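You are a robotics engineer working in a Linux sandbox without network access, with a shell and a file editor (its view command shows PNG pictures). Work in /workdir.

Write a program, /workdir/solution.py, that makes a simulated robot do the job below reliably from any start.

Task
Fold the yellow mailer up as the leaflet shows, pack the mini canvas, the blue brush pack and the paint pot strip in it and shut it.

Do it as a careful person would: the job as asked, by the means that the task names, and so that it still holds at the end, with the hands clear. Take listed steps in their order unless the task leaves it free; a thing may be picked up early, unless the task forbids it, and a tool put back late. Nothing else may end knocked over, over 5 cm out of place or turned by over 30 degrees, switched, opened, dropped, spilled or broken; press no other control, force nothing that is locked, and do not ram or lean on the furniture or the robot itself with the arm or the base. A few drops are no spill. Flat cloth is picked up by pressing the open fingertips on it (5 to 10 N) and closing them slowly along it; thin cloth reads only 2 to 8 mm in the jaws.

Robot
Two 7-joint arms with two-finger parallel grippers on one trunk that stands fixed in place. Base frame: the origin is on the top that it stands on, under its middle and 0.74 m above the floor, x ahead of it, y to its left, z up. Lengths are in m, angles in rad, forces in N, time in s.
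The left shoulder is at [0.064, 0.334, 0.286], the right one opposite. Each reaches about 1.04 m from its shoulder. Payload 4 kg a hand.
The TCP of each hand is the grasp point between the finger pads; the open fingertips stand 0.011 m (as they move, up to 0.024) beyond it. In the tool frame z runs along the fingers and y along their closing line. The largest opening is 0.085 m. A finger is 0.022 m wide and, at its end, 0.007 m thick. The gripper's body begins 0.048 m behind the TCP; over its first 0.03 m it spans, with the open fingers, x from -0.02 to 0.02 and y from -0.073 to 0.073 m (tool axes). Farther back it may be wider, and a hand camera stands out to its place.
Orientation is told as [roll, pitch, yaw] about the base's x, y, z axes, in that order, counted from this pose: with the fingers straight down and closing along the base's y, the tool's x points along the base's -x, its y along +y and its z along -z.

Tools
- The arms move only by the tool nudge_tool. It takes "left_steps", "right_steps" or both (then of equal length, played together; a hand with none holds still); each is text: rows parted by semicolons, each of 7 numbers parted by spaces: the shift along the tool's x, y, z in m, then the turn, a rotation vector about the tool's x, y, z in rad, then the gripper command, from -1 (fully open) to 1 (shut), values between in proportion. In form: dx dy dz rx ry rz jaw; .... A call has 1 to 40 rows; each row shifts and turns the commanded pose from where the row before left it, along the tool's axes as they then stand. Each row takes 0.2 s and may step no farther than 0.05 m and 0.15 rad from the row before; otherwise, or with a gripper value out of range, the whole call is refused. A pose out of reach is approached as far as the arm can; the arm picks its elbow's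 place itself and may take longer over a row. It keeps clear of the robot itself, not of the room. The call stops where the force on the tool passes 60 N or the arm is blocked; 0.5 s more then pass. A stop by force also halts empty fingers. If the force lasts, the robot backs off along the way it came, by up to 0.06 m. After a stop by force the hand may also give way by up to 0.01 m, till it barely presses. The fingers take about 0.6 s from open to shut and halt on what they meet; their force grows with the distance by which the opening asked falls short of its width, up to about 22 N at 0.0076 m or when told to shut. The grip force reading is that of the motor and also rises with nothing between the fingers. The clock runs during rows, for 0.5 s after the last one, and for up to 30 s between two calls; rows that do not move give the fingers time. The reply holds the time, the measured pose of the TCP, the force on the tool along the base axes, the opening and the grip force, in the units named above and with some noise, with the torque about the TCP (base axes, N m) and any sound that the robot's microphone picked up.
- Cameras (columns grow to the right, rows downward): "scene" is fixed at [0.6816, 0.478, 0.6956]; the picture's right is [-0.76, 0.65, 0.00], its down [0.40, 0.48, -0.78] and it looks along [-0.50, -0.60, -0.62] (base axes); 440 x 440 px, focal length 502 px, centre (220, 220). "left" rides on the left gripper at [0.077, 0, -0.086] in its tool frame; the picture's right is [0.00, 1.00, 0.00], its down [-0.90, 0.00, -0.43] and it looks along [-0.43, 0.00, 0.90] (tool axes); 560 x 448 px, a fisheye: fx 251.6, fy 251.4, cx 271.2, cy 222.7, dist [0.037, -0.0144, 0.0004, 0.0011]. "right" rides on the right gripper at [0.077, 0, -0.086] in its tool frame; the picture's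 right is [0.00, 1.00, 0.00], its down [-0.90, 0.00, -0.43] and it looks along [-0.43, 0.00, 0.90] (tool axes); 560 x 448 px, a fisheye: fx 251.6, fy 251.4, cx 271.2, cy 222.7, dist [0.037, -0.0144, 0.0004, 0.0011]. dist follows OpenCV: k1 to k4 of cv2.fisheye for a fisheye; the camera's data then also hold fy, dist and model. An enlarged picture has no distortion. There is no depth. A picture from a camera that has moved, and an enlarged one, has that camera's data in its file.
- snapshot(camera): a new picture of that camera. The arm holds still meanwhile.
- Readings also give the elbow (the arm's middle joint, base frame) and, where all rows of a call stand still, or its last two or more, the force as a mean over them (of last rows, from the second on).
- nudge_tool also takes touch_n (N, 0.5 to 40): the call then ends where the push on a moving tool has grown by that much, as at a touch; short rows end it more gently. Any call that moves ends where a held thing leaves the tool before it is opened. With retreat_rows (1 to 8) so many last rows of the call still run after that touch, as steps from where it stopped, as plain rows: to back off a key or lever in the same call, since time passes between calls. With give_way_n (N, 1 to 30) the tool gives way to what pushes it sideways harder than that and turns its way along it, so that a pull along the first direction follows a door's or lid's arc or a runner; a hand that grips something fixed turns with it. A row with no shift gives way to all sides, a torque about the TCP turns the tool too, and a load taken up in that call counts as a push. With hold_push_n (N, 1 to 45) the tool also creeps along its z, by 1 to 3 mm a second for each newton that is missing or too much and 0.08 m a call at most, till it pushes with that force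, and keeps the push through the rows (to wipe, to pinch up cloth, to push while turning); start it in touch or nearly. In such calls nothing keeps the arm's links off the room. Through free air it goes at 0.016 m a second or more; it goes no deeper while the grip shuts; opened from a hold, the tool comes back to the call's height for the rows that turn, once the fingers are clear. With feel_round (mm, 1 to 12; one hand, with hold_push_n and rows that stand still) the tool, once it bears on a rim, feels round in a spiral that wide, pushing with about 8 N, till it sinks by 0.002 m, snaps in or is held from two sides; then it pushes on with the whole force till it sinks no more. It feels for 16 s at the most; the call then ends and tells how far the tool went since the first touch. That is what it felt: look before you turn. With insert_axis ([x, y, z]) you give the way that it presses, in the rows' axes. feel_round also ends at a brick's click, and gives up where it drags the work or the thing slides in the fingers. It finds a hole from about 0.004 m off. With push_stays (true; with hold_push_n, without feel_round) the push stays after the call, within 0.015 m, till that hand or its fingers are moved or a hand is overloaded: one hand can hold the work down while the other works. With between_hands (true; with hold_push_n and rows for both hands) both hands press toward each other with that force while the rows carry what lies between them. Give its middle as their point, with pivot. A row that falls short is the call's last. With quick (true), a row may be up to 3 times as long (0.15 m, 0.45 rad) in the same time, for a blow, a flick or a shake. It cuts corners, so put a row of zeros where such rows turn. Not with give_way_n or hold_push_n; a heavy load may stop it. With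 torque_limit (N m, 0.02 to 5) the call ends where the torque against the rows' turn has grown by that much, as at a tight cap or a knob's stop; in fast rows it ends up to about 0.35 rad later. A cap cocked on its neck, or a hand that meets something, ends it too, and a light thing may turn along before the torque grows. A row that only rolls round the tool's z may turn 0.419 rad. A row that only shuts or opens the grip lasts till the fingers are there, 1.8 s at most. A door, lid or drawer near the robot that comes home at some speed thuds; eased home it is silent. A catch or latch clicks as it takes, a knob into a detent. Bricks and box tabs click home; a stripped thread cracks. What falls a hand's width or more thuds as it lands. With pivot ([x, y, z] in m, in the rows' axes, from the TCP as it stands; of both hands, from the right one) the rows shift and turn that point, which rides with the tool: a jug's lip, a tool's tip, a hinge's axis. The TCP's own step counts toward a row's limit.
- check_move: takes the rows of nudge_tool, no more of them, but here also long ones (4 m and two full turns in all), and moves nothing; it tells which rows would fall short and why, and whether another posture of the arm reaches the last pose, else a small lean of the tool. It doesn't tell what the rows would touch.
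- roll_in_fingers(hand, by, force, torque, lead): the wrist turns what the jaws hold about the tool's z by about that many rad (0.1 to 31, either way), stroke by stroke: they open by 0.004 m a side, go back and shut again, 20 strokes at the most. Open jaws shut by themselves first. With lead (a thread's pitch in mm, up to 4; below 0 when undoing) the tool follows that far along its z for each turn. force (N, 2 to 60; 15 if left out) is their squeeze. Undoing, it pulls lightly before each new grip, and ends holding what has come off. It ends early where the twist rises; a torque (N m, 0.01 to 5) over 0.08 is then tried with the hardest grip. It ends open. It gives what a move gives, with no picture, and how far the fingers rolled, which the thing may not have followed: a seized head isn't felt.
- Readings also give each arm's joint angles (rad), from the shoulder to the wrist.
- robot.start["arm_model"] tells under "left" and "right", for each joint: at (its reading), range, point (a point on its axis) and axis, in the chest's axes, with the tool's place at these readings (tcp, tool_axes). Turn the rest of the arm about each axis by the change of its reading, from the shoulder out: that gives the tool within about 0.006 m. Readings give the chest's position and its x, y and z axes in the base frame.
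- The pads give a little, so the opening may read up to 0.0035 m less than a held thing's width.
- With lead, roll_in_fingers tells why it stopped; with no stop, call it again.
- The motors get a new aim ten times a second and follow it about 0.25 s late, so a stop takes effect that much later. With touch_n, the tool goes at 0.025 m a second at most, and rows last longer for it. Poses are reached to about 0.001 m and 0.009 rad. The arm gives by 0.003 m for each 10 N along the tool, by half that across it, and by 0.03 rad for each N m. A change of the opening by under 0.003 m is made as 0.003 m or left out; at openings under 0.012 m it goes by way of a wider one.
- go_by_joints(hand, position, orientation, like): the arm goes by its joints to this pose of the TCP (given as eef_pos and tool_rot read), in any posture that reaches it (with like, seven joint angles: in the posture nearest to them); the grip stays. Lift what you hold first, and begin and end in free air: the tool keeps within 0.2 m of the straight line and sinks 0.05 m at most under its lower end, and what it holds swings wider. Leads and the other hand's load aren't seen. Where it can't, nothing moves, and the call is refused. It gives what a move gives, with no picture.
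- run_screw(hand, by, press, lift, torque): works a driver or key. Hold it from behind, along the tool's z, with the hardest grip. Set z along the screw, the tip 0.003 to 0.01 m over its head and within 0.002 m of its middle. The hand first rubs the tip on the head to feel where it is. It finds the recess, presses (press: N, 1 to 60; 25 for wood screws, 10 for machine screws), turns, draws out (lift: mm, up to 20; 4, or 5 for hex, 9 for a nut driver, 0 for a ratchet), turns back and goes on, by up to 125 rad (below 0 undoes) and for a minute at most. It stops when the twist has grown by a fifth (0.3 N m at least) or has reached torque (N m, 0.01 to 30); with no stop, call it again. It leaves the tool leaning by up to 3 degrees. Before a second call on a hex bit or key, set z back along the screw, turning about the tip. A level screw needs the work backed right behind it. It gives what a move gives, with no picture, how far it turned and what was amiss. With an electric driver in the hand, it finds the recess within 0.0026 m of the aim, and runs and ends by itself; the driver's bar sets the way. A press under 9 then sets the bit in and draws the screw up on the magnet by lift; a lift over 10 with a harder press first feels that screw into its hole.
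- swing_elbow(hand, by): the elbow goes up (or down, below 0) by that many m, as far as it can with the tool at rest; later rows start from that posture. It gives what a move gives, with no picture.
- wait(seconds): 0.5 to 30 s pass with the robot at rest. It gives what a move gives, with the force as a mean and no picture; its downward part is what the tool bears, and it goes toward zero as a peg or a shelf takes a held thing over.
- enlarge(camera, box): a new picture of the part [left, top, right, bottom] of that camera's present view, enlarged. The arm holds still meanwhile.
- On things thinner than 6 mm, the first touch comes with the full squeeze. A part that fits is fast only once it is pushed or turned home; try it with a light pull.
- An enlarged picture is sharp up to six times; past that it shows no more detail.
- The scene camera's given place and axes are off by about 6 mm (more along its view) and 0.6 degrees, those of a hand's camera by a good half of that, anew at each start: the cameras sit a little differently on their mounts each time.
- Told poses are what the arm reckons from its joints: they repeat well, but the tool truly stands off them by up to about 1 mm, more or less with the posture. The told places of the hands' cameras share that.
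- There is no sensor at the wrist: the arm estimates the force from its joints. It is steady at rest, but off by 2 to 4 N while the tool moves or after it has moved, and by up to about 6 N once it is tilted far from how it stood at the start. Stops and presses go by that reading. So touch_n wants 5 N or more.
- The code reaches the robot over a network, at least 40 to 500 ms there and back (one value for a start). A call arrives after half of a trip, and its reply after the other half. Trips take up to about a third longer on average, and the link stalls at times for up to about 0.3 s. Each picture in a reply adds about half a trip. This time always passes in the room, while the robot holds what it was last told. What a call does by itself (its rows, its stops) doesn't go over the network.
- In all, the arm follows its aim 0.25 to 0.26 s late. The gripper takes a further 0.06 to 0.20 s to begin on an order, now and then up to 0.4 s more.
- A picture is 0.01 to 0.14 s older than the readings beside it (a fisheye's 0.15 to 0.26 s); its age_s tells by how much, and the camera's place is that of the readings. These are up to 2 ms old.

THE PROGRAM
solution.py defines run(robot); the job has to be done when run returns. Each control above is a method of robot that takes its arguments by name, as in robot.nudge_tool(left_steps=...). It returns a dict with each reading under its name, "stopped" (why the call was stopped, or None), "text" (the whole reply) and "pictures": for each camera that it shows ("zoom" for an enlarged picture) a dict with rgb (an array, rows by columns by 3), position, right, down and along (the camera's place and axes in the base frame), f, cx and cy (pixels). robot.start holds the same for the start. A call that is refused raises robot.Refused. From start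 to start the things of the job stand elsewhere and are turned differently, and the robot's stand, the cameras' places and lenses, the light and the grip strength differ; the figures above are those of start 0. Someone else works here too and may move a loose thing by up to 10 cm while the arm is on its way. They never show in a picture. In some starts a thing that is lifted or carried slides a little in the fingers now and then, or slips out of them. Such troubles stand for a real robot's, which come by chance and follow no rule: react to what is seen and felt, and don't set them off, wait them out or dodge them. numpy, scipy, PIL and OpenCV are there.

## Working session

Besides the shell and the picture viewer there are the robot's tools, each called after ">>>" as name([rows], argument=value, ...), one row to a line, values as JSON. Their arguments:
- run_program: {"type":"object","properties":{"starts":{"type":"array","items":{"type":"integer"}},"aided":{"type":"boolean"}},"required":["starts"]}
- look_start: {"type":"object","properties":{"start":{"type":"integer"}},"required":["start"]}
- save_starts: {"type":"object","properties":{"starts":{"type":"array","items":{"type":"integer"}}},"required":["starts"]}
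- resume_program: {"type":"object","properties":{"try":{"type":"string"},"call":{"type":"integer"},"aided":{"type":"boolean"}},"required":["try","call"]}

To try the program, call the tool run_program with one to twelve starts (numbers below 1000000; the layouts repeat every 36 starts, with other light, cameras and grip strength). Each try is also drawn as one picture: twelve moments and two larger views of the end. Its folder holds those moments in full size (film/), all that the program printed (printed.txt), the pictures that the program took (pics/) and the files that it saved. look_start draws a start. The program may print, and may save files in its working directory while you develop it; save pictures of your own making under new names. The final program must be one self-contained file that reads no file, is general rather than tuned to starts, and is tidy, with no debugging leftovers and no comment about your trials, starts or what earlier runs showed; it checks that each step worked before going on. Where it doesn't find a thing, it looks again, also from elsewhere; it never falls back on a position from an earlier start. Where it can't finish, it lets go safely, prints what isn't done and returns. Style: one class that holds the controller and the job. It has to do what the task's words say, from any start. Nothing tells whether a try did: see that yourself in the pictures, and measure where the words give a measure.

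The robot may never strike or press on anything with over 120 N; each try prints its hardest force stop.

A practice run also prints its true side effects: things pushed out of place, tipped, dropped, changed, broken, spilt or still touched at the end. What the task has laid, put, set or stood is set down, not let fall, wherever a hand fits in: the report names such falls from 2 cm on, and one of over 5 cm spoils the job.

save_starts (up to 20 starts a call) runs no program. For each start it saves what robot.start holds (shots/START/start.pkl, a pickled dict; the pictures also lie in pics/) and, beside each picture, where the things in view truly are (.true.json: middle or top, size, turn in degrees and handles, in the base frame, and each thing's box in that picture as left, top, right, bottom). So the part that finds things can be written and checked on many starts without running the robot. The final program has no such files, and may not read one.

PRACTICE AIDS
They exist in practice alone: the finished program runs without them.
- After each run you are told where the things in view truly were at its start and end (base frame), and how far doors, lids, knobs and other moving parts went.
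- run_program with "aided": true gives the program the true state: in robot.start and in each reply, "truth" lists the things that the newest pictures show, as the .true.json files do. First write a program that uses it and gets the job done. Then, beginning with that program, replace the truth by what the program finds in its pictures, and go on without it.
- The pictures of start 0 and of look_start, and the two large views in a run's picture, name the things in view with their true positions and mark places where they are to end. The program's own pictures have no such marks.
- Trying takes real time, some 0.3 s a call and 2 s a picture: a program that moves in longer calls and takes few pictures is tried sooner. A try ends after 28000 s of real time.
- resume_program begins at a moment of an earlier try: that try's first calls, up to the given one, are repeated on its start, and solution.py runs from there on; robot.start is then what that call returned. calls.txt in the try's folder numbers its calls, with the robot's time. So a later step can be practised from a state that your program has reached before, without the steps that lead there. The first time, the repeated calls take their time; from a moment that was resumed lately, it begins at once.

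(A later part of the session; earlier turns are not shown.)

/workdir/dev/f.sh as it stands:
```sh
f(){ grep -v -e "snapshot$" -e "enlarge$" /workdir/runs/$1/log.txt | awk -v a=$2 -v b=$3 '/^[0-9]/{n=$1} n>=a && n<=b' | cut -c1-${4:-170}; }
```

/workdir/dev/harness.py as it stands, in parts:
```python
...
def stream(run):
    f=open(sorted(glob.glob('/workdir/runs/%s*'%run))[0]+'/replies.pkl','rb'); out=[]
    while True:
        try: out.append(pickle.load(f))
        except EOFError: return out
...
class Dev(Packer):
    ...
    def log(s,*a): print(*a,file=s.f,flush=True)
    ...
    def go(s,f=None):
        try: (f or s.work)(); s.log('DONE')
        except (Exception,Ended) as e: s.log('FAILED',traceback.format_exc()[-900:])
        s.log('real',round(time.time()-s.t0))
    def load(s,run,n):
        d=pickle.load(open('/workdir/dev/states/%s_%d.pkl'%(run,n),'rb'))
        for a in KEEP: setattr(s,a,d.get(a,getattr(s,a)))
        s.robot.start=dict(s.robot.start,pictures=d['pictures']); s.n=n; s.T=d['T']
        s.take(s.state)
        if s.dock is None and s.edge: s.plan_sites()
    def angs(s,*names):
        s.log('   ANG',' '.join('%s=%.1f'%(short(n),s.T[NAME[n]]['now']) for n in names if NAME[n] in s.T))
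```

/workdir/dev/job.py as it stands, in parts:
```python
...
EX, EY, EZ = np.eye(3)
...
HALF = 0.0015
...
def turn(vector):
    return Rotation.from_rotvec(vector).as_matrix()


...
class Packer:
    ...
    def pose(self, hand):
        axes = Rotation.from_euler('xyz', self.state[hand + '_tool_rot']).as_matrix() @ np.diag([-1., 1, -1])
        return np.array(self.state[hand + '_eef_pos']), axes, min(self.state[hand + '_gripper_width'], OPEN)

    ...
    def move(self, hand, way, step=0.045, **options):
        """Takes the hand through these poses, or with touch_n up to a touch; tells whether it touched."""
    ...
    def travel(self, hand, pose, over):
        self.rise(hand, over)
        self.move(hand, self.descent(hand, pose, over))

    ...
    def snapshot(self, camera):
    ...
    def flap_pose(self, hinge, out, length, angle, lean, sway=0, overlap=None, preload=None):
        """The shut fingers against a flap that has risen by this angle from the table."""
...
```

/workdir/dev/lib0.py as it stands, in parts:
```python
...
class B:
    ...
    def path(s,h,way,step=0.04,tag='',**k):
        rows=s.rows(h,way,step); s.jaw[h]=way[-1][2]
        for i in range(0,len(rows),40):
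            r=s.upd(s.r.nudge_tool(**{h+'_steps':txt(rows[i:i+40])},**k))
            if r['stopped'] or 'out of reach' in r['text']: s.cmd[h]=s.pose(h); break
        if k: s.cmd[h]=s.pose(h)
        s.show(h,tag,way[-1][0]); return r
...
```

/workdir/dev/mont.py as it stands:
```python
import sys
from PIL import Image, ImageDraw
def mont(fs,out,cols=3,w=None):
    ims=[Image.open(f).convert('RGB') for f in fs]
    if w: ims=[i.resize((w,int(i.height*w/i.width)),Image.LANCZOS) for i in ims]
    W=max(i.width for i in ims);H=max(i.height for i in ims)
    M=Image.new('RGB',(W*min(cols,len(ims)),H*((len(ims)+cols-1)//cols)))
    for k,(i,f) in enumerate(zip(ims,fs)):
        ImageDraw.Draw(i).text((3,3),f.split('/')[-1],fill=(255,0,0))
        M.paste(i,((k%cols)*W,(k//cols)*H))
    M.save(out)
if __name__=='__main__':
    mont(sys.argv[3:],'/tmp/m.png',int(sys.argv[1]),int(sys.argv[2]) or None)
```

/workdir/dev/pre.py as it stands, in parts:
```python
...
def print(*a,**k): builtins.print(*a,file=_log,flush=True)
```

>>> run_program(starts=[78,77], aided=true)

```text
start 78: the program ran to its end; ended at 55 s after 20 calls; force stops 0; side effects: none; picture: runs/058_start78/film.png
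truly, at the start (base frame, m): yellow mailer middle [0.18, 0.148, 0.002], turned -115.0 degrees; mini canvas middle [0.085, -0.186, 0.008], turned -38.0 degrees; yellow mailer inside top [0.183, 0.147, 0.003], turned -115.0 degrees; blue brush pack middle [0.095, 0.701, 0.008], turned -152.0 degrees; paint pot strip middle [0.21, -0.188, 0.009], turned 110.0 degrees; leaflet middle [0.395, 0.644, 0.133], turned -103.0 degrees; yellow mailer tuck flap middle [0.45, 0.023, 0.002], turned to -0.0 degrees (shut 90.0, open 0.0); yellow mailer left lid wing middle [0.413, 0.173, 0.002], turned to 0.0 degrees (shut 90.0, open 0.0); yellow mailer lid middle [0.362, 0.064, 0.002], turned to -0.0 degrees (shut 90.0, open 0.0); yellow mailer back wall middle [0.272, 0.105, 0.002], turned to -0.0 degrees (shut 90.0, open 0.0); yellow mailer left back ear middle [0.325, 0.223, 0.002], turned to 0.0 degrees (shut 90.0, open 0.0); yellow mailer right lid wing middle [0.312, -0.046, 0.002], turned to 0.0 degrees (shut 90.0, open 0.0); yellow mailer right back ear middle [0.216, -0.011, 0.002], turned to 0.0 degrees (shut 90.0, open 0.0); yellow mailer left outer wall middle [0.239, 0.276, 0.002], turned to -0.0 degrees (shut 90.0, open 0.0); yellow mailer left inner wall middle [0.273, 0.35, 0.002], turned to 0.0 degrees (shut 90.0, open 0.0); yellow mailer left wall top middle [0.256, 0.313, 0.002], turned to 0.0 degrees (shut 90.0, open 0.0)
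truly, at the end (base frame, m): yellow mailer middle [0.18, 0.148, 0.002], turned -115.0 degrees; mini canvas middle [0.085, -0.186, 0.008], turned -38.0 degrees; yellow mailer inside top [0.183, 0.147, 0.003], turned -115.0 degrees; blue brush pack middle [0.095, 0.701, 0.008], turned -152.0 degrees; leaflet middle [0.395, 0.644, 0.133], turned -103.0 degrees; yellow mailer left inner wall middle [0.273, 0.35, 0.002], turned to 0.0 degrees (shut 90.0, open 0.0); yellow mailer right lid wing middle [0.312, -0.046, 0.002], turned to 0.0 degrees (shut 90.0, open 0.0); yellow mailer tuck flap middle [0.45, 0.023, 0.002], turned to -0.0 degrees (shut 90.0, open 0.0); yellow mailer left wall top middle [0.256, 0.313, 0.002], turned to 0.0 degrees (shut 90.0, open 0.0); yellow mailer left outer wall middle [0.239, 0.276, 0.002], turned to -0.0 degrees (shut 90.0, open 0.0); yellow mailer left front ear middle [0.143, 0.307, 0.002], turned to -0.0 degrees (shut 90.0, open 0.0); yellow mailer lid middle [0.362, 0.064, 0.002], turned to -0.0 degrees (shut 90.0, open 0.0)
truly, parts that move: yellow mailer tuck flap turns from 90 (shut) to 0 (open) degrees: -0 at the start, -0 to -0 on the way, -0 at the end; yellow mailer left lid wing turns from 90 (shut) to 0 (open) degrees: 0 at the start, 0 to 0 on the way, 0 at the end; yellow mailer lid turns from 90 (shut) to 0 (open) degrees: -0 at the start, -0 to -0 on the way, -0 at the end; yellow mailer back wall turns from 90 (shut) to 0 (open) degrees: -0 at the start, -0 to -0 on the way, -0 at the end; yellow mailer left back ear turns from 90 (shut) to 0 (open) degrees: 0 at the start, 0 to 0 on the way, 0 at the end; yellow mailer right lid wing turns from 90 (shut) to 0 (open) degrees: 0 at the start, 0 to 0 on the way,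 0 at the end; yellow mailer right back ear turns from 90 (shut) to 0 (open) degrees: 0 at the start, 0 to 0 on the way, 0 at the end; yellow mailer left outer wall turns from 90 (shut) to 0 (open) degrees: -0 at the start, -0 to -0 on the way, -0 at the end
probe -0.1 0.3 True [ 0.593 -0.101  0.285]
probe -0.1 0.1 True [ 0.593 -0.101  0.083]
probe -0.3 0.3 True [ 0.563 -0.3    0.284]

start 77: the program ran to its end; ended at 60 s after 20 calls; force stops 0; side effects: none; picture: runs/058_start77/film.png
truly, at the start (base frame, m): yellow mailer middle [0.192, 0.169, 0.002], turned -92.0 degrees; mini canvas middle [0.23, -0.153, 0.008], turned -129.0 degrees; yellow mailer inside top [0.196, 0.169, 0.003], turned -92.0 degrees; blue brush pack middle [0.221, 0.527, 0.008], turned 21.0 degrees; paint pot strip middle [0.042, -0.153, 0.009], turned -147.0 degrees; leaflet middle [0.474, 0.593, 0.133], turned -101.0 degrees; yellow mailer right lid wing middle [0.389, 0.041, 0.002], turned to 0.0 degrees (shut 90.0, open 0.0); yellow mailer right back ear middle [0.287, 0.036, 0.002], turned to 0.0 degrees (shut 90.0, open 0.0); yellow mailer lid middle [0.393, 0.161, 0.002], turned to -0.0 degrees (shut 90.0, open 0.0); yellow mailer back wall middle [0.294, 0.165, 0.002], turned to -0.0 degrees (shut 90.0, open 0.0); yellow mailer tuck flap middle [0.489, 0.158, 0.002], turned to -0.0 degrees (shut 90.0, open 0.0); yellow mailer right outer wall middle [0.187, 0.028, 0.002], turned to -0.0 degrees (shut 90.0, open 0.0); yellow mailer right wall top middle [0.185, -0.013, 0.002], turned to 0.0 degrees (shut 90.0, open 0.0); yellow mailer right inner wall middle [0.184, -0.053, 0.002], turned to 0.0 degrees (shut 90.0, open 0.0); yellow mailer left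 lid wing middle [0.398, 0.281, 0.002], turned to 0.0 degrees (shut 90.0, open 0.0); yellow mailer left back ear middle [0.297, 0.294, 0.002], turned to 0.0 degrees (shut 90.0, open 0.0)
truly, at the end (base frame, m): yellow mailer middle [0.192, 0.169, 0.002], turned -92.0 degrees; mini canvas middle [0.23, -0.153, 0.008], turned -129.0 degrees; yellow mailer inside top [0.196, 0.169, 0.003], turned -92.0 degrees; blue brush pack middle [0.221, 0.527, 0.008], turned 21.0 degrees; paint pot strip middle [0.042, -0.153, 0.009], turned -147.0 degrees; leaflet middle [0.474, 0.593, 0.133], turned -101.0 degrees; yellow mailer left inner wall middle [0.2, 0.391, 0.002], turned to 0.0 degrees (shut 90.0, open 0.0); yellow mailer left wall top middle [0.199, 0.35, 0.002], turned to 0.0 degrees (shut 90.0, open 0.0); yellow mailer left back ear middle [0.297, 0.294, 0.002], turned to 0.0 degrees (shut 90.0, open 0.0); yellow mailer left outer wall middle [0.197, 0.31, 0.002], turned to -0.0 degrees (shut 90.0, open 0.0); yellow mailer right lid wing middle [0.389, 0.041, 0.002], turned to 0.0 degrees (shut 90.0, open 0.0); yellow mailer left lid wing middle [0.398, 0.281, 0.002], turned to 0.0 degrees (shut 90.0, open 0.0)
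truly, parts that move: yellow mailer right lid wing turns from 90 (shut) to 0 (open) degrees: 0 at the start, 0 to 0 on the way, 0 at the end; yellow mailer right back ear turns from 90 (shut) to 0 (open) degrees: 0 at the start, 0 to 0 on the way, 0 at the end; yellow mailer lid turns from 90 (shut) to 0 (open) degrees: -0 at the start, -0 to -0 on the way, -0 at the end; yellow mailer back wall turns from 90 (shut) to 0 (open) degrees: -0 at the start, -0 to -0 on the way, -0 at the end; yellow mailer tuck flap turns from 90 (shut) to 0 (open) degrees: -0 at the start, -0 to -0 on the way, -0 at the end; yellow mailer right outer wall turns from 90 (shut) to 0 (open) degrees: -0 at the start, -0 to -0 on the way, -0 at the end; yellow mailer right wall top turns from 90 (shut) to 0 (open) degrees: 0 at the start, 0 to 0 on the way, 0 at the end; yellow mailer right inner wall turns from 90 (shut) to 0 (open) degrees: 0 at the start, 0 to 0 on the way, 0 at the end
probe -0.1 0.3 True [ 0.643 -0.098  0.284]
probe -0.1 0.1 True [ 0.643 -0.102  0.083]
probe -0.3 0.3 True [ 0.613 -0.298  0.284]
```

```bash
cd /workdir; tail -32 runs/058_start78/log.txt | cut -c1-220; ls runs/058_start78/pics; python dev/mont.py 2 700 runs/058_start78/pics/*_right.png runs/058_start78/film/11*
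```

```text
4 10 f R tip[100 91 309] e[0 0 0] F[0 -1 -2] w85.0
5 13 f R tip[101 -300 309] e[1 0 -1] F[0 0 0] w85.0
6 19 hover<f R tip[100 -300 309] e[0 0 0] F[0 0 0] w85.0
7 22 hover<f R tip[131 -99 309] e[1 1 0] F[0 -1 0] w85.0
8 22 f snapshot
9 25 hover<f R tip[129 -400 309] e[-2 0 0] F[-1 0 0] w85.0
10 25 f snapshot
11 28 f R tip[248 -100 285] e[0 0 0] F[-1 1 0] w0.0
12 33 f R tip[343 -101 285] e[-145 -1 1] F[-4 0 2] w0.0 STOP stopped in row 11 (right hand): the force on the tool changed by as much as was asked; the commanded pose now 
PROBE -0.1 0.3 True [ 0.593 -0.101  0.285]
13 34 f R tip[249 -101 284] e[0 -1 -1] F[0 2 0] w0.0
14 36 f R tip[249 -100 83] e[1 0 -1] F[0 1 1] w0.0
15 41 f R tip[343 -101 83] e[-145 -1 -1] F[-2 2 2] w0.0 STOP stopped in row 11 (right hand): the force on the tool changed by as much as was asked; the commanded pose now 
PROBE -0.1 0.1 True [ 0.593 -0.101  0.083]
16 42 f R tip[248 -100 85] e[0 0 1] F[-1 0 0] w0.0
17 45 f R tip[249 -300 285] e[0 0 1] F[-1 0 -1] w0.0
18 49 f R tip[313 -300 284] e[-175 -1 0] F[-3 1 0] w0.0 STOP stopped in row 8 (right hand): the force on the tool changed by as much as was asked; the commanded pose now l
PROBE -0.3 0.3 True [ 0.563 -0.3    0.284]
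19 50 f R tip[249 -299 286] e[0 1 2] F[1 1 0] w0.0
20 55 f R tip[250 -299 208] e[2 1 24] F[0 2 0] w0.0 ['right hand out of reach, approached as far as the arm can: row 3 (row 3: joint 4 at its end (1 is at the shoulder); short by 0.024 m and 0.0 rad)']
FAILED Traceback (most recent call last):
  File "/workdir/dev/harness.py", line 117, in go
    try: (f or s.work)(); s.log('DONE')
         ~~~~~~~~~~~~~^^
  File "solution.py", line 15, in f
    s.move('right',[(np.r_[0.48,y,z],ax,0)])
    ~~~~~~^^^^^^^^^^^^^^^^^^^^^^^^^^^^^^^^^^
  File "/workdir/dev/job.py", line 326, in move
    raise RuntimeError('the %s hand fell short' % hand)
RuntimeError: the right hand fell short

real 27
000_left.json
000_left.png
000_right.json
000_right.png
000_scene.json
000_scene.png
010_right.json
010_right.png
013_right.json
013_right.png
```

View /tmp/m.png

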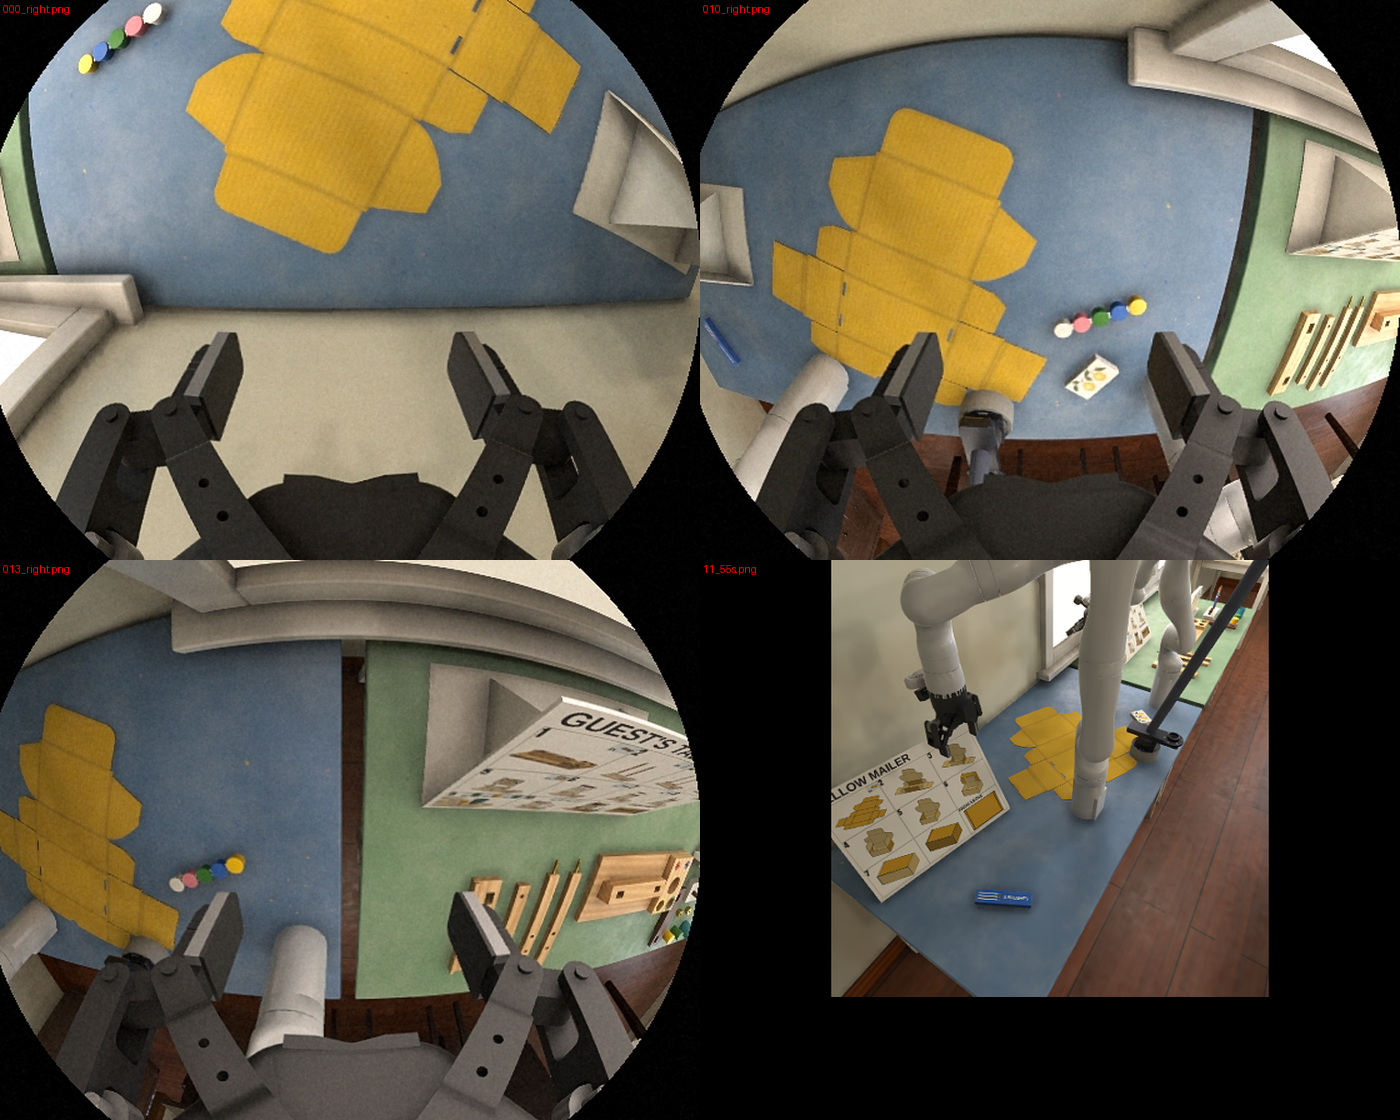

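```bash
cd /workdir; for d in runs/04[4-7]_* runs/057_*; do echo "$(basename $d) $(grep -h 'lift_edge<fold_front_wall [RL]' $d/log.txt | sed -e 's/lift_edge<fold_front_wall R//' -e 's/w0.0//' -e 's/box(.*//' -e 's/^[0-9]* [0-9]* //' -e 's/lfe.*//' | tr '\n' '|' | cut -c1-330)"; done; . dev/f.sh; f 057_start83 428 447 200
```

```text
044_start37  tip[-22 -151 -2] e[0 -5 1] F[-1 -11 0]  | tip[-22 -136 42] e[0 -4 0] F[-2 -7 2]  fw=37|
044_start40 
044_start43  tip[-20 -150 -2] e[2 -4 1] F[1 -5 0] | tip[-21 -136 43] e[1 -4 1] F[1 -3 -3]  fw=36 |
044_start44  tip[-23 -149 -2] e[-1 -4 1] F[1 -4 -2] | tip[-23 -135 43] e[-1 -4 0] F[-2 -3 -3]  fw=36 |
044_start49 
044_start60 
044_start66  tip[-22 -150 -2] e[0 -5 1] F[0 -8 0] | tip[-22 -135 43] e[0 -3 1] F[-1 -7 -3]  fw=38|
044_start69 
045_start37  tip[-22 -151 -1] e[0 -6 2] F[-1 -8 0] | tip[-22 -137 43] e[0 -4 0] F[0 -6 -2]  fw=36 |
045_start40 
045_start43 
045_start44 
045_start49  tip[-20 -149 0] e[2 -3 3] F[0 -7 1] | tip[-22 -135 43] e[0 -4 1] F[-2 -6 -3]  fw=35 |
045_start60 
045_start66  tip[-23 -150 -1] e[-1 -4 2] F[-1 -5 0] | tip[-24 -136 43] e[-2 -4 1] F[-1 -7 -2]  fw=37|
045_start69  tip[-22 -149 -1] e[0 -3 2] F[3 -6 5] | tip[-22 -136 43] e[0 -5 1] F[2 -6 2]  fw=36 |
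046_start37 
047_start37  tip[-23 -151 -2] e[-1 -6 1] F[-3 -8 1] | tip[-23 -137 42] e[-1 -4 0] F[-3 -5 -1]  fw=37|
047_start40  tip[-21 -149 -1] e[1 -4 2] F[-1 -8 5] | tip[-21 -136 43] e[1 -4 1] F[2 -6 -1]  fw=36 |
047_start43  tip[-21 -150 -2] e[1 -4 1] F[-1 -7 -1]  fw=2 | tip[-21 -135 42] e[1 -3 0] F[0 -4 0]  fw=38|
047_start44  tip[-21 -149 -2] e[1 -3 1] F[-1 0 0] | tip[-21 -135 43] e[1 -4 1] F[0 -3 -3]  fw=36|
047_start48  tip[-22 -150 -1] e[0 -4 2] F[-1 -9 1] | tip[-22 -135 44] e[0 -4 1] F[-2 -7 0]  fw=38 |
047_start53  tip[-22 -150 -1] e[0 -4 2] F[0 -7 4] | tip[-22 -137 43] e[0 -4 1] F[-1 -8 -1]  fw=36|
047_start60  tip[-23 -150 -2] e[-1 -4 1] F[-2 -6 0] | tip[-23 -136 43] e[-1 -4 1] F[-2 -6 0]  fw=37|
047_start69  tip[-23 -149 0] e[-1 -4 3] F[2 -9 3] | tip[-23 -135 44] e[-1 -4 2] F[1 -7 0]  fw=36|
057_start72  tip[-21 -150 -2] e[1 -4 1] F[2 -7 0] | tip[-21 -132 42] e[1 -1 0] F[3 -2 0]  fw=3 | tip[-23 -149 3] e[-1 -4 1] F[1 -5 1] | tip[-23 -136 42] e[-1 -5 0] F[0 -7 -1]  fw=36|
057_start74  tip[-22 -151 -1] e[0 -5 2] F[0 -5 1] | tip[-23 -136 43] e[-1 -4 1] F[0 -5 -1]  fw=36|
057_start75  tip[-22 -149 -1] e[0 -4 2] F[1 -5 0] | tip[-22 -132 43] e[-1 -1 0] F[0 0 0]  fw=2 | tip[-22 -149 4] e[0 -3 1] F[0 -5 0] | tip[-22 -131 42] e[0 0 0] F[1 1 0]  | tip[-22 -149 5] e[0 -4 1] F[1 -4 0]  fw=4| tip[-22 -135 44] e[0 -4 2] F[2 -6 0]  fw=36|
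057_start77  tip[-21 -150 -1] e[1 -5 2] F[1 -6 2] | tip[-21 -137 43] e[1 -5 0] F[1 -6 -1]  fw=35|
057_start78 
057_start81  tip[-22 -150 -1] e[0 -5 2] F[4 -7 0] | tip[-23 -135 44] e[-1 -3 1] F[2 -6 0]  fw=38 |
057_start82  tip[-22 -150 0] e[0 -4 3] F[0 -5 0] | tip[-22 -135 44] e[0 -3 2] F[1 -4 -1]  fw=37|
057_start83  tip[-21 -151 -1] e[1 -5 2] F[0 -7 0] | tip[-21 -136 44] e[1 -4 1] F[0 -5 -2]  fw=36|
057_start86  tip[-21 -150 0] e[1 -4 3] F[0 -4 6] | tip[-21 -137 43] e[1 -5 1] F[-1 -5 2]  fw=35 |
057_start87  tip[-22 -150 0] e[0 -4 3] F[1 -4 1] | tip[-22 -135 44] e[-1 -4 2] F[1 -6 -3]  fw=36 |
057_start88  tip[-21 -150 -2] e[1 -4 1] F[1 -4 -1] | tip[-21 -135 43] e[1 -4 1] F[2 -6 0]  fw=37|
057_start90  tip[-21 -150 -3] e[1 -4 0] F[0 -7 1] | tip[-22 -135 42] e[0 -3 0] F[-2 -6 -1]  fw=38 |
428 950 crease_tuck<shut R tip[-25 85 271] e[0 1 0] F[1 0 -2] w40.0
429 951 rise<approach R tip[-25 84 280] e[0 0 0] F[1 -1 -2] w40.0
430 953 approach<tuck_in R tip[-9 150 280] e[1 0 -1] F[1 -1 -1] w54.7
431 955 raise_elbow<approach swing_elbow right [-0.2 -0.3 -0.4 2.1 -0.2 1.6 -1.7] -> [0.2 -0.3 -0.1 2.1 -0.1 1.5 -1.9] ['right hand out of reach, approached as far as the arm can: row 1']
FIT approach<tuck_in<shut 350 [1.7 1.1 0.6] llw 94/98
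435 960 approach<tuck_in R tip[-10 151 243] e[0 1 1] F[1 1 1] w54.7
436 969 tuck_in<shut R tip[-10 -19 127] e[1 0 1] F[0 -1 5] w56.2 tf=112 l=42 bw=91
437 972 tuck_in<shut R tip[-9 -25 104] e[1 0 2] F[0 -3 6] w56.5 l=59
438 974 tuck_in<shut R tip[-9 -51 106] e[1 1 0] F[0 2 0] w85.0 tf=66 l=66 box(290, -240, 90, 0)
439 976 tuck_in<shut R tip[-10 -66 81] e[0 1 2] F[1 2 7] w85.0 tf=56 l=86 box(291, -241, 90, 0)
440 978 press<tuck_in R tip[-9 -66 82] e[0 1 2] F[1 1 5] w85.0
441 989 tuck_in<shut wait
442 991 rise<shut R tip[-10 -66 190] e[0 1 1] F[1 1 -1] w85.0 l=54
FIT measure<measure<shut 196 [ 1.6 -1.  -1. ] l 91/54 tf 90/56 llw 94/98
FIT measure<measure<shut 180 [ 1.8 -1.9 -0.3] tf 90/56 llw 94/98
MEASURE lid 57 true 54.5 [8807, 36913, 29237, 19064, 7125, 2778, 189, 0, 2493, 6012, 8760, 8796, 8780, 8884]
446 996 rise<approach R tip[-8 -63 290] e[1 0 1] F[1 0 -1] w85.0
447 998 approach<tuck_in R tip[-10 151 281] e[0 1 0] F[1 -1 0] w54.7
FIT approach<tuck_in<shut 267 [ 1.9 -0.2 -0.2] tf 90/56 llw 94/98
```

```bash
cd /workdir; cat dev/state.py; . dev/f.sh; f 057_start75 70 100 200;  f 057_start83 447 470 200; f 057_start82 430 452 200
```

```text
import sys,os; sys.path.insert(0,'/workdir/dev')
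from harness import *
run=sys.argv[1]; ns=[int(a) for a in sys.argv[2:]]
os.makedirs("/tmp/rep"+run,exist_ok=True); os.chdir("/tmp/rep"+run)
class D(Dev):
    def call(s,name,**k):
        if s.n in ns:
            pickle.dump(dict({a:getattr(s,a,None) for a in KEEP},T=s.T,pictures=s.robot.start['pictures']),open('/workdir/dev/states/%s_%d.pkl'%(run,s.n),'wb'))
        return super().call(name,**k)
s=D(None,run,max(ns)); s.cheat='truth' in s.robot.start and not os.environ.get('NOCHEAT'); s.go()
os.system('tail -4 log.txt')
70 158 hover<withdraw R tip[-252 162 309] e[0 0 0] F[2 -1 -2] w85.0
FIT clear<fold 403 [ 0.2 -0.1  0.3] 
FIND mini canvas 1.30 [135. 217. 212.] [1. 2. 2.]
FIND mini canvas 1.23 [134. 215. 213.] [-1.  0.  3.]
FIND blue brush pack 0.94 [ 198. -581.   58.] [ 9. 21.  2.]
FIND blue brush pack 1.07 [ 193. -599.   60.] [4. 3. 3.]
FIND paint pot strip 1.30 [238. 230. 265.] [ 3.  0. -1.]
FIND paint pot strip 0.95 [236. 227. 265.] [ 1. -3. -1.]
74 172 approach<hold_floor L tip[0 42 189] e[0 0 0] F[1 0 0] w85.0
75 174 raise_elbow<approach swing_elbow left [0.7 0.8 -0.7 1.2 0.5 1.3 1.4] -> [0.9 0.7 -0.3 1.2 0.2 1.3 1.6] ['left hand out of reach, approached as far as the arm can: row 1']
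FIT approach<hold_floor<fold_tray 352 [ 0.5 -0.2  0.3] 
79 178 approach<hold_floor L tip[1 41 8] e[1 -1 0] F[1 -1 1] w85.0
80 181 press<hold_floor L tip[0 41 2] e[0 -1 -6] F[7 -1 21] w85.0
81 184 approach<lift_edge R tip[-21 -157 175] e[1 0 -1] F[0 0 0] w0.0
FIT approach<lift_edge<fold_front_wall 227 [-0.  -0.1  0.2] 
85 188 approach<lift_edge R tip[-22 -159 8] e[0 -1 0] F[0 0 1] w0.0
86 190 lift_edge<fold_front_wall R tip[-22 -149 -1] e[0 -4 2] F[1 -5 0] w0.0
87 192 lift_edge<fold_front_wall R tip[-22 -132 43] e[-1 -1 0] F[0 0 0] w0.0 fw=2 box(375, -139, 123, 0)
88 196 overbend<fold_front_wall R tip[-22 -19 25] e[0 -1 0] F[2 -1 1] w0.0 box(376, -139, 123, 0)
89 204 overbend<fold_front_wall wait
90 206 overbend<fold_front_wall R tip[-22 -88 62] e[0 -1 1] F[2 1 -2] w0.0
91 208 rise<fold_tray R tip[-22 -88 177] e[0 0 1] F[1 0 0] w0.0
FIT measure<measure<fold_tray 233 [-0.5  0.3 -0.1] fw 87/2 rfe -10/0 lfe -12/0
FIT measure<measure<fold_tray 250 [-0.4  0.3 -0.1] lfe -12/0
MEASURE front 4 true 2.2 [23207, 0, 402, 2224, 5228, 9101, 13569, 18455, 20890, 22473, 23363, 23629, 24049, 24651]
95 211 approach<lift_edge R tip[-23 -158 175] e[-1 0 0] F[1 1 -1] w0.0
FIT approach<lift_edge<fold_front_wall 230 [-0.2  0.2 -0.1] lfe -12/0
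99 215 approach<lift_edge R tip[-22 -158 14] e[0 0 0] F[2 0 1] w0.0 box(376, -140, 123, 0)
100 217 lift_edge<fold_front_wall R tip[-22 -149 4] e[0 -3 1] F[0 -5 0] w0.0
447 998 approach<tuck_in R tip[-10 151 281] e[0 1 0] F[1 -1 0] w54.7
FIT approach<tuck_in<shut 267 [ 1.9 -0.2 -0.2] tf 90/56 llw 94/98
451 1003 approach<tuck_in R tip[-10 149 242] e[0 -1 0] F[1 0 0] w54.7
452 1012 tuck_in<shut R tip[-10 -23 127] e[0 -4 1] F[0 -5 3] w55.4 l=72 tf=67 box(290, -241, 90, 0) brush[293 -241 27 90 0] pot[293 -240 44 -90 0]
453 1014 tuck_in<shut R tip[-11 -28 102] e[-1 -3 0] F[-1 -4 2] w55.4 l=83 box(290, -242, 89, 0) canvas[289 -240 11 -1 0]
454 1017 tuck_in<shut R tip[-10 -53 105] e[0 -1 0] F[1 1 0] w85.0 l=68 box(289, -242, 89, 0)
455 1019 tuck_in<shut R tip[-10 -66 81] e[0 1 1] F[2 0 6] w85.0 tf=56 l=86 box(290, -242, 89, 0)
456 1021 press<tuck_in R tip[-10 -66 81] e[0 1 1] F[2 0 6] w85.0
457 1032 tuck_in<shut wait
458 1034 rise<shut R tip[-11 -68 190] e[-1 0 1] F[0 0 0] w85.0 l=55
FIT measure<measure<shut 196 [ 2.4 -0.2  0. ] l 91/55 tf 90/56 llw 94/98
FIT measure<measure<shut 182 [ 2.5 -0.6 -0.1] tf 90/56 llw 94/98
MEASURE lid 57 true 54.9 [8293, 35337, 27691, 17473, 6247, 2745, 164, 0, 2508, 6008, 8285, 8320, 8321, 8495]
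462 1039 rise<approach R tip[-9 -69 289] e[0 0 0] F[0 0 -1] w85.0
463 1042 approach<tuck_in R tip[-10 151 282] e[0 1 2] F[0 -1 -1] w55.1
FIT approach<tuck_in<shut 263 [2.4 0.3 0.1] tf 90/56 llw 94/98
467 1046 approach<tuck_in R tip[-10 151 241] e[0 0 -1] F[1 1 1] w55.1
468 1055 tuck_in<shut R tip[-9 -22 126] e[1 -3 0] F[0 -4 2] w56.2 l=73 tf=63 bw=86 box(289, -243, 89, 0)
469 1058 tuck_in<shut R tip[-10 -28 102] e[0 -3 0] F[0 -5 2] w56.2 l=84
470 1060 tuck_in<shut R tip[-9 -52 104] e[1 0 -1] F[1 0 1] w85.0 l=69
430 933 crease_tuck<shut R tip[-24 112 217] e[1 1 1] F[3 1 0] w2.9 tf=56 l=-28 bw=89 box(292, -239, 90, 0)
431 935 grip<crease_tuck R tip[-24 111 218] e[1 1 1] F[1 1 0] w40.0
432 936 crease_tuck<shut R tip[-25 84 272] e[0 1 1] F[2 1 0] w40.0
433 938 rise<approach R tip[-25 84 280] e[0 0 1] F[0 1 1] w40.0
434 939 approach<tuck_in R tip[-10 151 279] e[0 0 -1] F[2 2 2] w54.7
435 941 raise_elbow<approach swing_elbow right [-0.3 -0.3 -0.5 2.1 -0.2 1.6 -1.7] -> [0. -0.3 -0.3 2.1 -0.2 1.5 -1.8] ['right hand out of reach, approached as far as the arm can: row 1']
FIT approach<tuck_in<shut 363 [-1.2 -1.   0.1] 
439 946 approach<tuck_in R tip[-10 150 242] e[0 0 0] F[1 1 0] w54.7
440 955 tuck_in<shut R tip[-11 -19 126] e[-1 0 0] F[1 -2 2] w55.1 tf=110 l=45
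441 957 tuck_in<shut R tip[-10 -26 105] e[0 -1 2] F[1 -2 8] w56.2 tf=108 l=60 box(292, -240, 90, 0)
442 959 tuck_in<shut R tip[-10 -51 106] e[0 1 1] F[1 3 1] w85.0 tf=105 l=66 box(293, -240, 90, 0)
443 961 tuck_in<shut R tip[-11 -67 80] e[-1 0 0] F[0 0 1] w85.0 tf=93 l=87 box(294, -241, 91, 0)
444 964 press<tuck_in R tip[-11 -67 73] e[-1 0 -6] F[2 0 6] w85.0 tf=88 l=91 canvas[295 -241 11 1 0]
445 975 tuck_in<shut wait pot[294 -238 44 91 0]
446 976 rise<shut R tip[-10 -66 191] e[0 1 2] F[-1 2 -1] w85.0 bw=91
FIT measure<measure<shut 330 [-0.5 -1.6  0.2] 
MEASURE lid 89 true 91.1 [0, 29393, 23555, 16714, 8404, 8105, 8128, 6312, 3781, 1016, 0, 6, 4, 232]
450 981 rise<hover L tip[111 -10 98] e[0 0 -206] F[1 -2 -1] w61.2 STOP stopped in row 1 (left hand): the held thing left the tool; the commanded pose is now the measured one
451 983 rise<hover L tip[111 -9 304] e[0 0 0] F[1 -2 -2] w61.2
452 987 hover<withdraw L tip[299 -90 309] e[0 0 0] F[-1 0 0] w85.0
```

```bash
cd /workdir; mkdir -p dev/v57; cp dev/job_057.py dev/v57/job.py; (NOCHEAT=1 JOB=v57 python dev/state.py 057_start75 80 | tail -1 | cut -c1-100) & (NOCHEAT=1 JOB=v57 python dev/state.py 057_start83 428 442| tail -1| cut -c1-100); wait; ls dev/states | grep 057
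cat > solution.py <<'P'
import sys; sys.path.insert(0,'/workdir/dev')
from harness import *
def run(robot):
    s=Dev(robot); s.load('057_start75',80)
    def f():
        hand='right'; out=-EY; length=0.0745
        for pre,step,lean in ((4,7,0),(6,7,0),(4,14,0),(4,3.5,0),(4,7,15),(4,7,0),(6,7,15),(3,7,15),(2,7,25)):
            hinge=np.array([-0.022,-0.064,HALF]); start=s.T['front wall']['now']
            s.log('VARIANT',pre,step,lean,start)
            P=lambda a,l=0,**k: s.flap_pose(hinge,out,length,a,l,**k)
            if s.n==80: s.travel(hand,P(start,overlap=-0.008,preload=-0.008),0.2)
            s.move(hand,[P(start,preload=-0.008),P(start,preload=pre/1000)],step=0.004)
            hinge=hinge+out*np.clip((s.pose(hand)[0]-P(start,preload=0)[0])@turn(EZ*s.place[2])@out,-0.004,0.002)
            s.move(hand,[P(a,np.interp(a,[0,20],[0,lean]),preload=np.interp(a,[10,60],[pre/1000,0])) for a in (start,10,20,30,40)],step=step/1000)
            s.move(hand,[P(40,lean,preload=-0.02),P(3,0,overlap=-0.008,preload=-0.012)])
            s.snapshot('right')
    s.go(f)
P
```

```text
real 33
real 60
057_start75_80.pkl
057_start83_428.pkl
057_start83_442.pkl
```

>>> resume_program(try="057_start75", call=80, aided=true)

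```text
start 75: the program ran to its end; ended at 244 s after 37 calls; force stops 0; side effects: kit box is still touched; picture: runs/059_start75/film.png
truly, at the start (base frame, m): yellow mailer middle [0.242, -0.097, 0.002], turned 121.0 degrees; mini canvas middle [0.134, 0.215, 0.008], turned -150.0 degrees; yellow mailer inside top [0.239, -0.099, 0.003], turned 121.0 degrees; blue brush pack middle [0.189, -0.602, 0.008], turned 57.0 degrees; paint pot strip middle [0.236, 0.23, 0.009], turned -94.0 degrees; yellow mailer front wall middle [0.329, -0.045, 0.002], turned to 0.0 degrees (shut 90.0, open 0.0); yellow mailer right front ear middle [0.262, 0.065, 0.002], turned to -0.0 degrees (shut 90.0, open 0.0); yellow mailer left inner wall middle [0.357, -0.287, 0.002], turned to 0.0 degrees (shut 90.0, open 0.0); yellow mailer left front ear middle [0.394, -0.156, 0.002], turned to -0.0 degrees (shut 90.0, open 0.0); yellow mailer left wall top middle [0.336, -0.253, 0.002], turned to 0.0 degrees (shut 90.0, open 0.0); yellow mailer left outer wall middle [0.315, -0.218, 0.002], turned to -0.0 degrees (shut 90.0, open 0.0); yellow mailer left back ear middle [0.223, -0.259, 0.002], turned to 0.0 degrees (shut 90.0, open 0.0); yellow mailer right outer wall middle [0.17, 0.024, 0.002], turned to -0.0 degrees (shut 90.0, open 0.0); yellow mailer right wall top middle [0.149, 0.059, 0.002], turned to 0.0 degrees (shut 90.0, open 0.0); yellow mailer left lid wing middle [0.131, -0.304, 0.002], turned to 0.0 degrees (shut 90.0, open 0.0); yellow mailer right inner wall middle [0.128, 0.093, 0.002], turned to 0.0 degrees (shut 90.0, open 0.0)
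truly, at the end (base frame, m): yellow mailer middle [0.375, -0.141, 0.002], turned 123.0 degrees; mini canvas middle [0.134, 0.215, 0.008], turned -150.0 degrees; yellow mailer inside top [0.372, -0.143, 0.003], turned 123.0 degrees; blue brush pack middle [0.189, -0.602, 0.008], turned 57.0 degrees; paint pot strip middle [0.236, 0.23, 0.009], turned -94.0 degrees; yellow mailer back wall middle [0.29, -0.196, 0.002], turned to 0.0 degrees (shut 90.0, open 0.0); yellow mailer front wall middle [0.458, -0.087, 0.014], turned to 18.9 degrees (shut 90.0, open 0.0); yellow mailer left front ear middle [0.528, -0.195, 0.013], turned to -0.0 degrees (shut 90.0, open 0.0); yellow mailer left back ear middle [0.361, -0.303, 0.002], turned to 0.3 degrees (shut 90.0, open 0.0); yellow mailer right back ear middle [0.221, -0.087, 0.002], turned to 0.2 degrees (shut 90.0, open 0.0); yellow mailer left outer wall middle [0.452, -0.259, 0.002], turned to 0.0 degrees (shut 90.0, open 0.0); yellow mailer right outer wall middle [0.299, -0.022, 0.002], turned to 0.0 degrees (shut 90.0, open 0.0); yellow mailer lid middle [0.206, -0.25, 0.002], turned to -0.0 degrees (shut 90.0, open 0.0); yellow mailer right front ear middle [0.388, 0.021, 0.013], turned to 0.0 degrees (shut 90.0, open 0.0); yellow mailer left wall top middle [0.474, -0.293, 0.002], turned to -0.0 degrees (shut 90.0, open 0.0); yellow mailer right wall top middle [0.276, 0.012, 0.002], turned to -0.0 degrees (shut 90.0, open 0.0)
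truly, parts that move: yellow mailer front wall turns from 90 (shut) to 0 (open) degrees: 0 at the start, 0 to 42.4 on the way, 18.9 at the end; yellow mailer right front ear turns from 90 (shut) to 0 (open) degrees: -0 at the start, -0 to -0 on the way, 0 at the end; yellow mailer left inner wall turns from 90 (shut) to 0 (open) degrees: 0 at the start, 0 to 0 on the way, 0 at the end; yellow mailer left front ear turns from 90 (shut) to 0 (open) degrees: -0 at the start, -0 to -0 on the way, -0 at the end; yellow mailer left wall top turns from 90 (shut) to 0 (open) degrees: 0 at the start, 0 to 0 on the way, -0 at the end; yellow mailer left outer wall turns from 90 (shut) to 0 (open) degrees: -0 at the start, -0 to -0 on the way, 0 at the end; yellow mailer left back ear turns from 90 (shut) to 0 (open) degrees: 0 at the start, 0 to 0.3 on the way, 0.3 at the end; yellow mailer right outer wall turns from 90 (shut) to 0 (open) degrees: -0 at the start, -0 to -0 on the way, 0 at the end
```

```bash
cd /workdir; cut -c1-150 runs/059*/log.txt | grep -v snapshot
```

```text
VARIANT 4 7 0 0.0
81 185 f R tip[-22 -157 8] e[0 0 0] F[2 1 1] w0.0 box(376, -138, 123, 0) canvas[134 215 8 -150 0] brush[189 -602 8 57 0] pot[236 230 9 -94 0]
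82 187 f R tip[-21 -149 -2] e[1 -3 1] F[1 -4 -1] w0.0
83 190 f R tip[-22 -134 43] e[0 -3 1] F[1 -7 -1] w0.0 fw=36 box(375, -140, 123, 0)
84 191 f R tip[-21 -162 12] e[1 -1 0] F[1 1 1] w0.0 fw=12
VARIANT 6 7 0 12.0
86 193 f R tip[-22 -146 15] e[0 -4 2] F[2 -6 0] w0.0 fw=14
87 196 f R tip[-22 -132 44] e[0 -4 2] F[1 -6 0] w0.0 fw=38
88 197 f R tip[-22 -160 12] e[1 -1 0] F[2 1 -1] w0.0 fw=14
VARIANT 4 14 0 14.1
90 199 f R tip[-22 -145 16] e[0 -1 1] F[2 -4 -1] w0.0
91 201 f R tip[-22 -132 43] e[0 -3 1] F[2 -6 -1] w0.0 fw=38
92 202 f R tip[-22 -159 13] e[0 0 1] F[1 0 -1] w0.0 fw=15
VARIANT 4 3.5 0 15.2
94 204 f R tip[-22 -145 17] e[0 -2 0] F[3 -3 2] w0.0
95 208 f R tip[-22 -132 43] e[0 -3 1] F[1 -4 0] w0.0 fw=38
96 209 f R tip[-22 -159 12] e[0 0 0] F[1 1 1] w0.0 fw=16
VARIANT 4 7 15 16.0
98 212 f R tip[-22 -145 18] e[0 -2 0] F[2 -2 0] w0.0
99 214 f R tip[-22 -129 40] e[0 -1 0] F[2 -5 -1] w0.0 fw=40
100 216 f R tip[-21 -159 12] e[1 0 0] F[1 1 0] w0.0 fw=17
VARIANT 4 7 0 17.3
102 218 f R tip[-22 -144 20] e[0 -2 0] F[1 -3 0] w0.0
103 221 f R tip[-22 -132 44] e[0 -3 2] F[1 -6 0] w0.0 fw=38
104 222 f R tip[-22 -159 11] e[0 0 0] F[1 0 -1] w0.0 fw=17
VARIANT 6 7 15 17.3
106 225 f R tip[-21 -144 21] e[1 -3 2] F[2 -6 0] w0.0 fw=19
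107 228 f R tip[-22 -126 40] e[0 -1 0] F[1 -3 -3] w0.0 fw=42
108 229 f R tip[-21 -158 12] e[1 0 0] F[1 2 0] w0.0 fw=19
VARIANT 3 7 15 18.6
110 232 f R tip[-22 -144 21] e[0 -1 0] F[1 -1 0] w0.0
111 234 f R tip[-22 -128 41] e[0 0 1] F[3 -3 -2] w0.0 fw=41
112 236 f R tip[-21 -159 12] e[1 0 0] F[1 0 0] w0.0 fw=19 box(375, -141, 123, 0)
VARIANT 2 7 25 18.8
114 238 f R tip[-22 -144 22] e[0 0 1] F[0 0 -1] w0.0
115 242 f R tip[-22 -128 40] e[0 -1 2] F[3 -3 -1] w0.0 fw=40
116 243 f R tip[-22 -159 13] e[0 1 2] F[1 -1 0] w0.0 fw=19
DONE
real 69
```

```bash
cd /workdir; (NOCHEAT=1 JOB=v57 python dev/state.py 057_start75 86 | tail -1 | cut -c1-100); python - <<'P'
import sys; sys.path.insert(0,'dev')
from harness import *
for run,ns in (('057_start75',(85,86,87,100,101)),('057_start72',(97,98)),('057_start74',(96,97,98))):
    S=stream(run)
    for n in ns:
        r=S[n][1]; m=[t for t in r.get('truth',[]) if t['name']=='yellow mailer']
        print(run,n,S[n][0],r['right_eef_pos'],r['right_tool_rot'],r['right_contact_force'],r['left_eef_pos'],r['left_contact_force'],m and (m[0]['centre'],m[0]['yaw']))
    print(S[ns[-1]][2])
P
cat > solution.py <<'P'
import sys; sys.path.insert(0,'/workdir/dev')
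from harness import *
def run(robot):
    s=Dev(robot); s.load('057_start75',86)
    def f():
        hand='right'; out=-EY; length=0.0745; pre=4
        hinge=np.array([-0.022,-0.064,HALF]); start=0
        P=lambda a,l=0,**k: s.flap_pose(hinge,out,length,a,l,**k)
        s.aim[hand]=P(0)
        d=np.clip((s.pose(hand)[0]-P(start,preload=0)[0])@turn(EZ*s.place[2])@out,-0.004,0.002); s.log('d',d)
        hinge=hinge+out*d
        for a in (0,2.5,5,7.5,10,15,20,30,40):
            s.move(hand,[P(a,preload=np.interp(a,[10,60],[pre/1000,0]))],step=0.007); s.angs('front')
    s.go(f)
P
```

```text
real 29
057_start75 85 nudge_tool [0.5209, -0.0694, 0.0321] [-0.007, 0.004, -2.553] [-0.1, 0.3, 1.0] [0.3423, -0.1606, 0.013] [-1.7, 5.1, 19.4] ([0.376, -0.138, 0.002], 123.0)
057_start75 86 nudge_tool [0.5127, -0.0745, 0.0229] [-0.007, 0.012, -2.555] [3.1, 3.7, 0.2] [0.3423, -0.1606, 0.013] [-1.6, 5.0, 19.3] ([0.376, -0.138, 0.002], 123.0)
057_start75 87 nudge_tool [0.4987, -0.0846, 0.0669] [-0.007, 0.005, -2.555] [-0.5, 0.1, -0.1] [0.342, -0.1617, 0.0128] [-1.1, 3.0, 18.7] ([0.375, -0.139, 0.002], 123.0)
057_start75 100 nudge_tool [0.5128, -0.0768, 0.0282] [0.002, 0.016, -2.568] [4.1, 3.0, -0.2] [0.3421, -0.1618, 0.0127] [-0.9, 3.3, 20.2] ([0.376, -0.14, 0.002], 123.0)
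057_start75 101 nudge_tool [0.4975, -0.0863, 0.0663] [0.0, 0.007, -2.569] [-1.5, 0.7, 0.4] [0.3418, -0.1621, 0.0127] [-1.2, 3.1, 20.0] ([0.375, -0.14, 0.002], 123.0)
{'right_steps': '-0.000529 0.000000 0.000000 0.000000 0.000000 0.000000 1.000;-0.000384 0.000000 -0.003628 0.000000 0.000000 0.000000 1.000;-0.000384 -0.000000 -0.003628 0.000000 0.000000 0.000000 1.000;-0.001154 0.000000 -0.006306 0.000000 0.000000 0.000000 1.000;-0.001154 0.000000 -0.006306 0.000000 0.000000 0.000000 1.000;-0.002226 0.000000 -0.005440 0.000000 0.000000 0.000000 1.000;-0.002226 -0.000000 -0.005440 0.000000 0.000000 0.000000 1.000;-0.003217 0.000000 -0.004394 0.000000 0.000000 0.000000 1.000;-0.003217 -0.000000 -0.004394 0.000000 0.000000 0.000000 1.000'}
057_start72 97 nudge_tool [0.5232, -0.1423, 0.0222] [-0.007, 0.012, -2.995] [6.4, 2.7, 0.5] [0.331, -0.1501, 0.0133] [-1.7, 5.0, 20.4] ([0.372, -0.144, 0.002], 98.0)
057_start72 98 nudge_tool [0.506, -0.1454, 0.0667] [-0.005, 0.003, -2.995] [1.4, 2.8, 0.0] [0.3308, -0.1509, 0.0131] [-1.8, 3.6, 20.1] ([0.372, -0.145, 0.002], 98.0)
{'right_steps': '-0.000194 -0.000000 0.000000 0.000000 0.000000 0.000000 1.000;-0.000436 0.000000 -0.006480 0.000000 0.000000 0.000000 1.000;-0.000436 -0.000000 -0.006480 0.000000 0.000000 0.000000 1.000;-0.001154 -0.000000 -0.006306 0.000000 0.000000 0.000000 1.000;-0.001154 0.000000 -0.006306 0.000000 0.000000 0.000000 1.000;-0.002226 -0.000000 -0.005440 0.000000 0.000000 0.000000 1.000;-0.002226 0.000000 -0.005440 0.000000 0.000000 0.000000 1.000;-0.003217 0.000000 -0.004394 0.000000 0.000000 0.000000 1.000;-0.003217 0.000000 -0.004394 0.000000 0.000000 0.000000 1.000'}
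057_start74 96 nudge_tool [0.5348, -0.1094, 0.0319] [-0.002, 0.002, -2.82] [0.3, 0.2, 0.5] [0.3372, -0.151, 0.0128] [-1.9, 5.4, 19.4] ([0.378, -0.139, 0.002], 108.0)
057_start74 97 nudge_tool [0.527, -0.1123, 0.0229] [-0.002, 0.01, -2.821] [4.9, 1.5, 0.6] [0.3372, -0.151, 0.0128] [-1.8, 5.1, 19.7] ([0.378, -0.139, 0.002], 108.0)
057_start74 98 nudge_tool [0.5136, -0.1173, 0.067] [-0.002, 0.01, -2.822] [4.7, 1.7, -0.9] [0.337, -0.1512, 0.0129] [-1.9, 4.8, 19.4] ([0.378, -0.139, 0.002], 108.0)
{'right_steps': '0.000773 -0.000000 0.000000 0.000000 0.000000 0.000000 1.000;-0.000436 0.000000 -0.006480 0.000000 0.000000 0.000000 1.000;-0.000436 0.000000 -0.006480 0.000000 0.000000 0.000000 1.000;-0.001154 -0.000000 -0.006306 0.000000 0.000000 0.000000 1.000;-0.001154 -0.000000 -0.006306 0.000000 0.000000 0.000000 1.000;-0.002226 0.000000 -0.005440 0.000000 0.000000 0.000000 1.000;-0.002226 -0.000000 -0.005440 0.000000 0.000000 0.000000 1.000;-0.003217 -0.000000 -0.004394 0.000000 0.000000 0.000000 1.000;-0.003217 0.000000 -0.004394 0.000000 0.000000 0.000000 1.000'}
```

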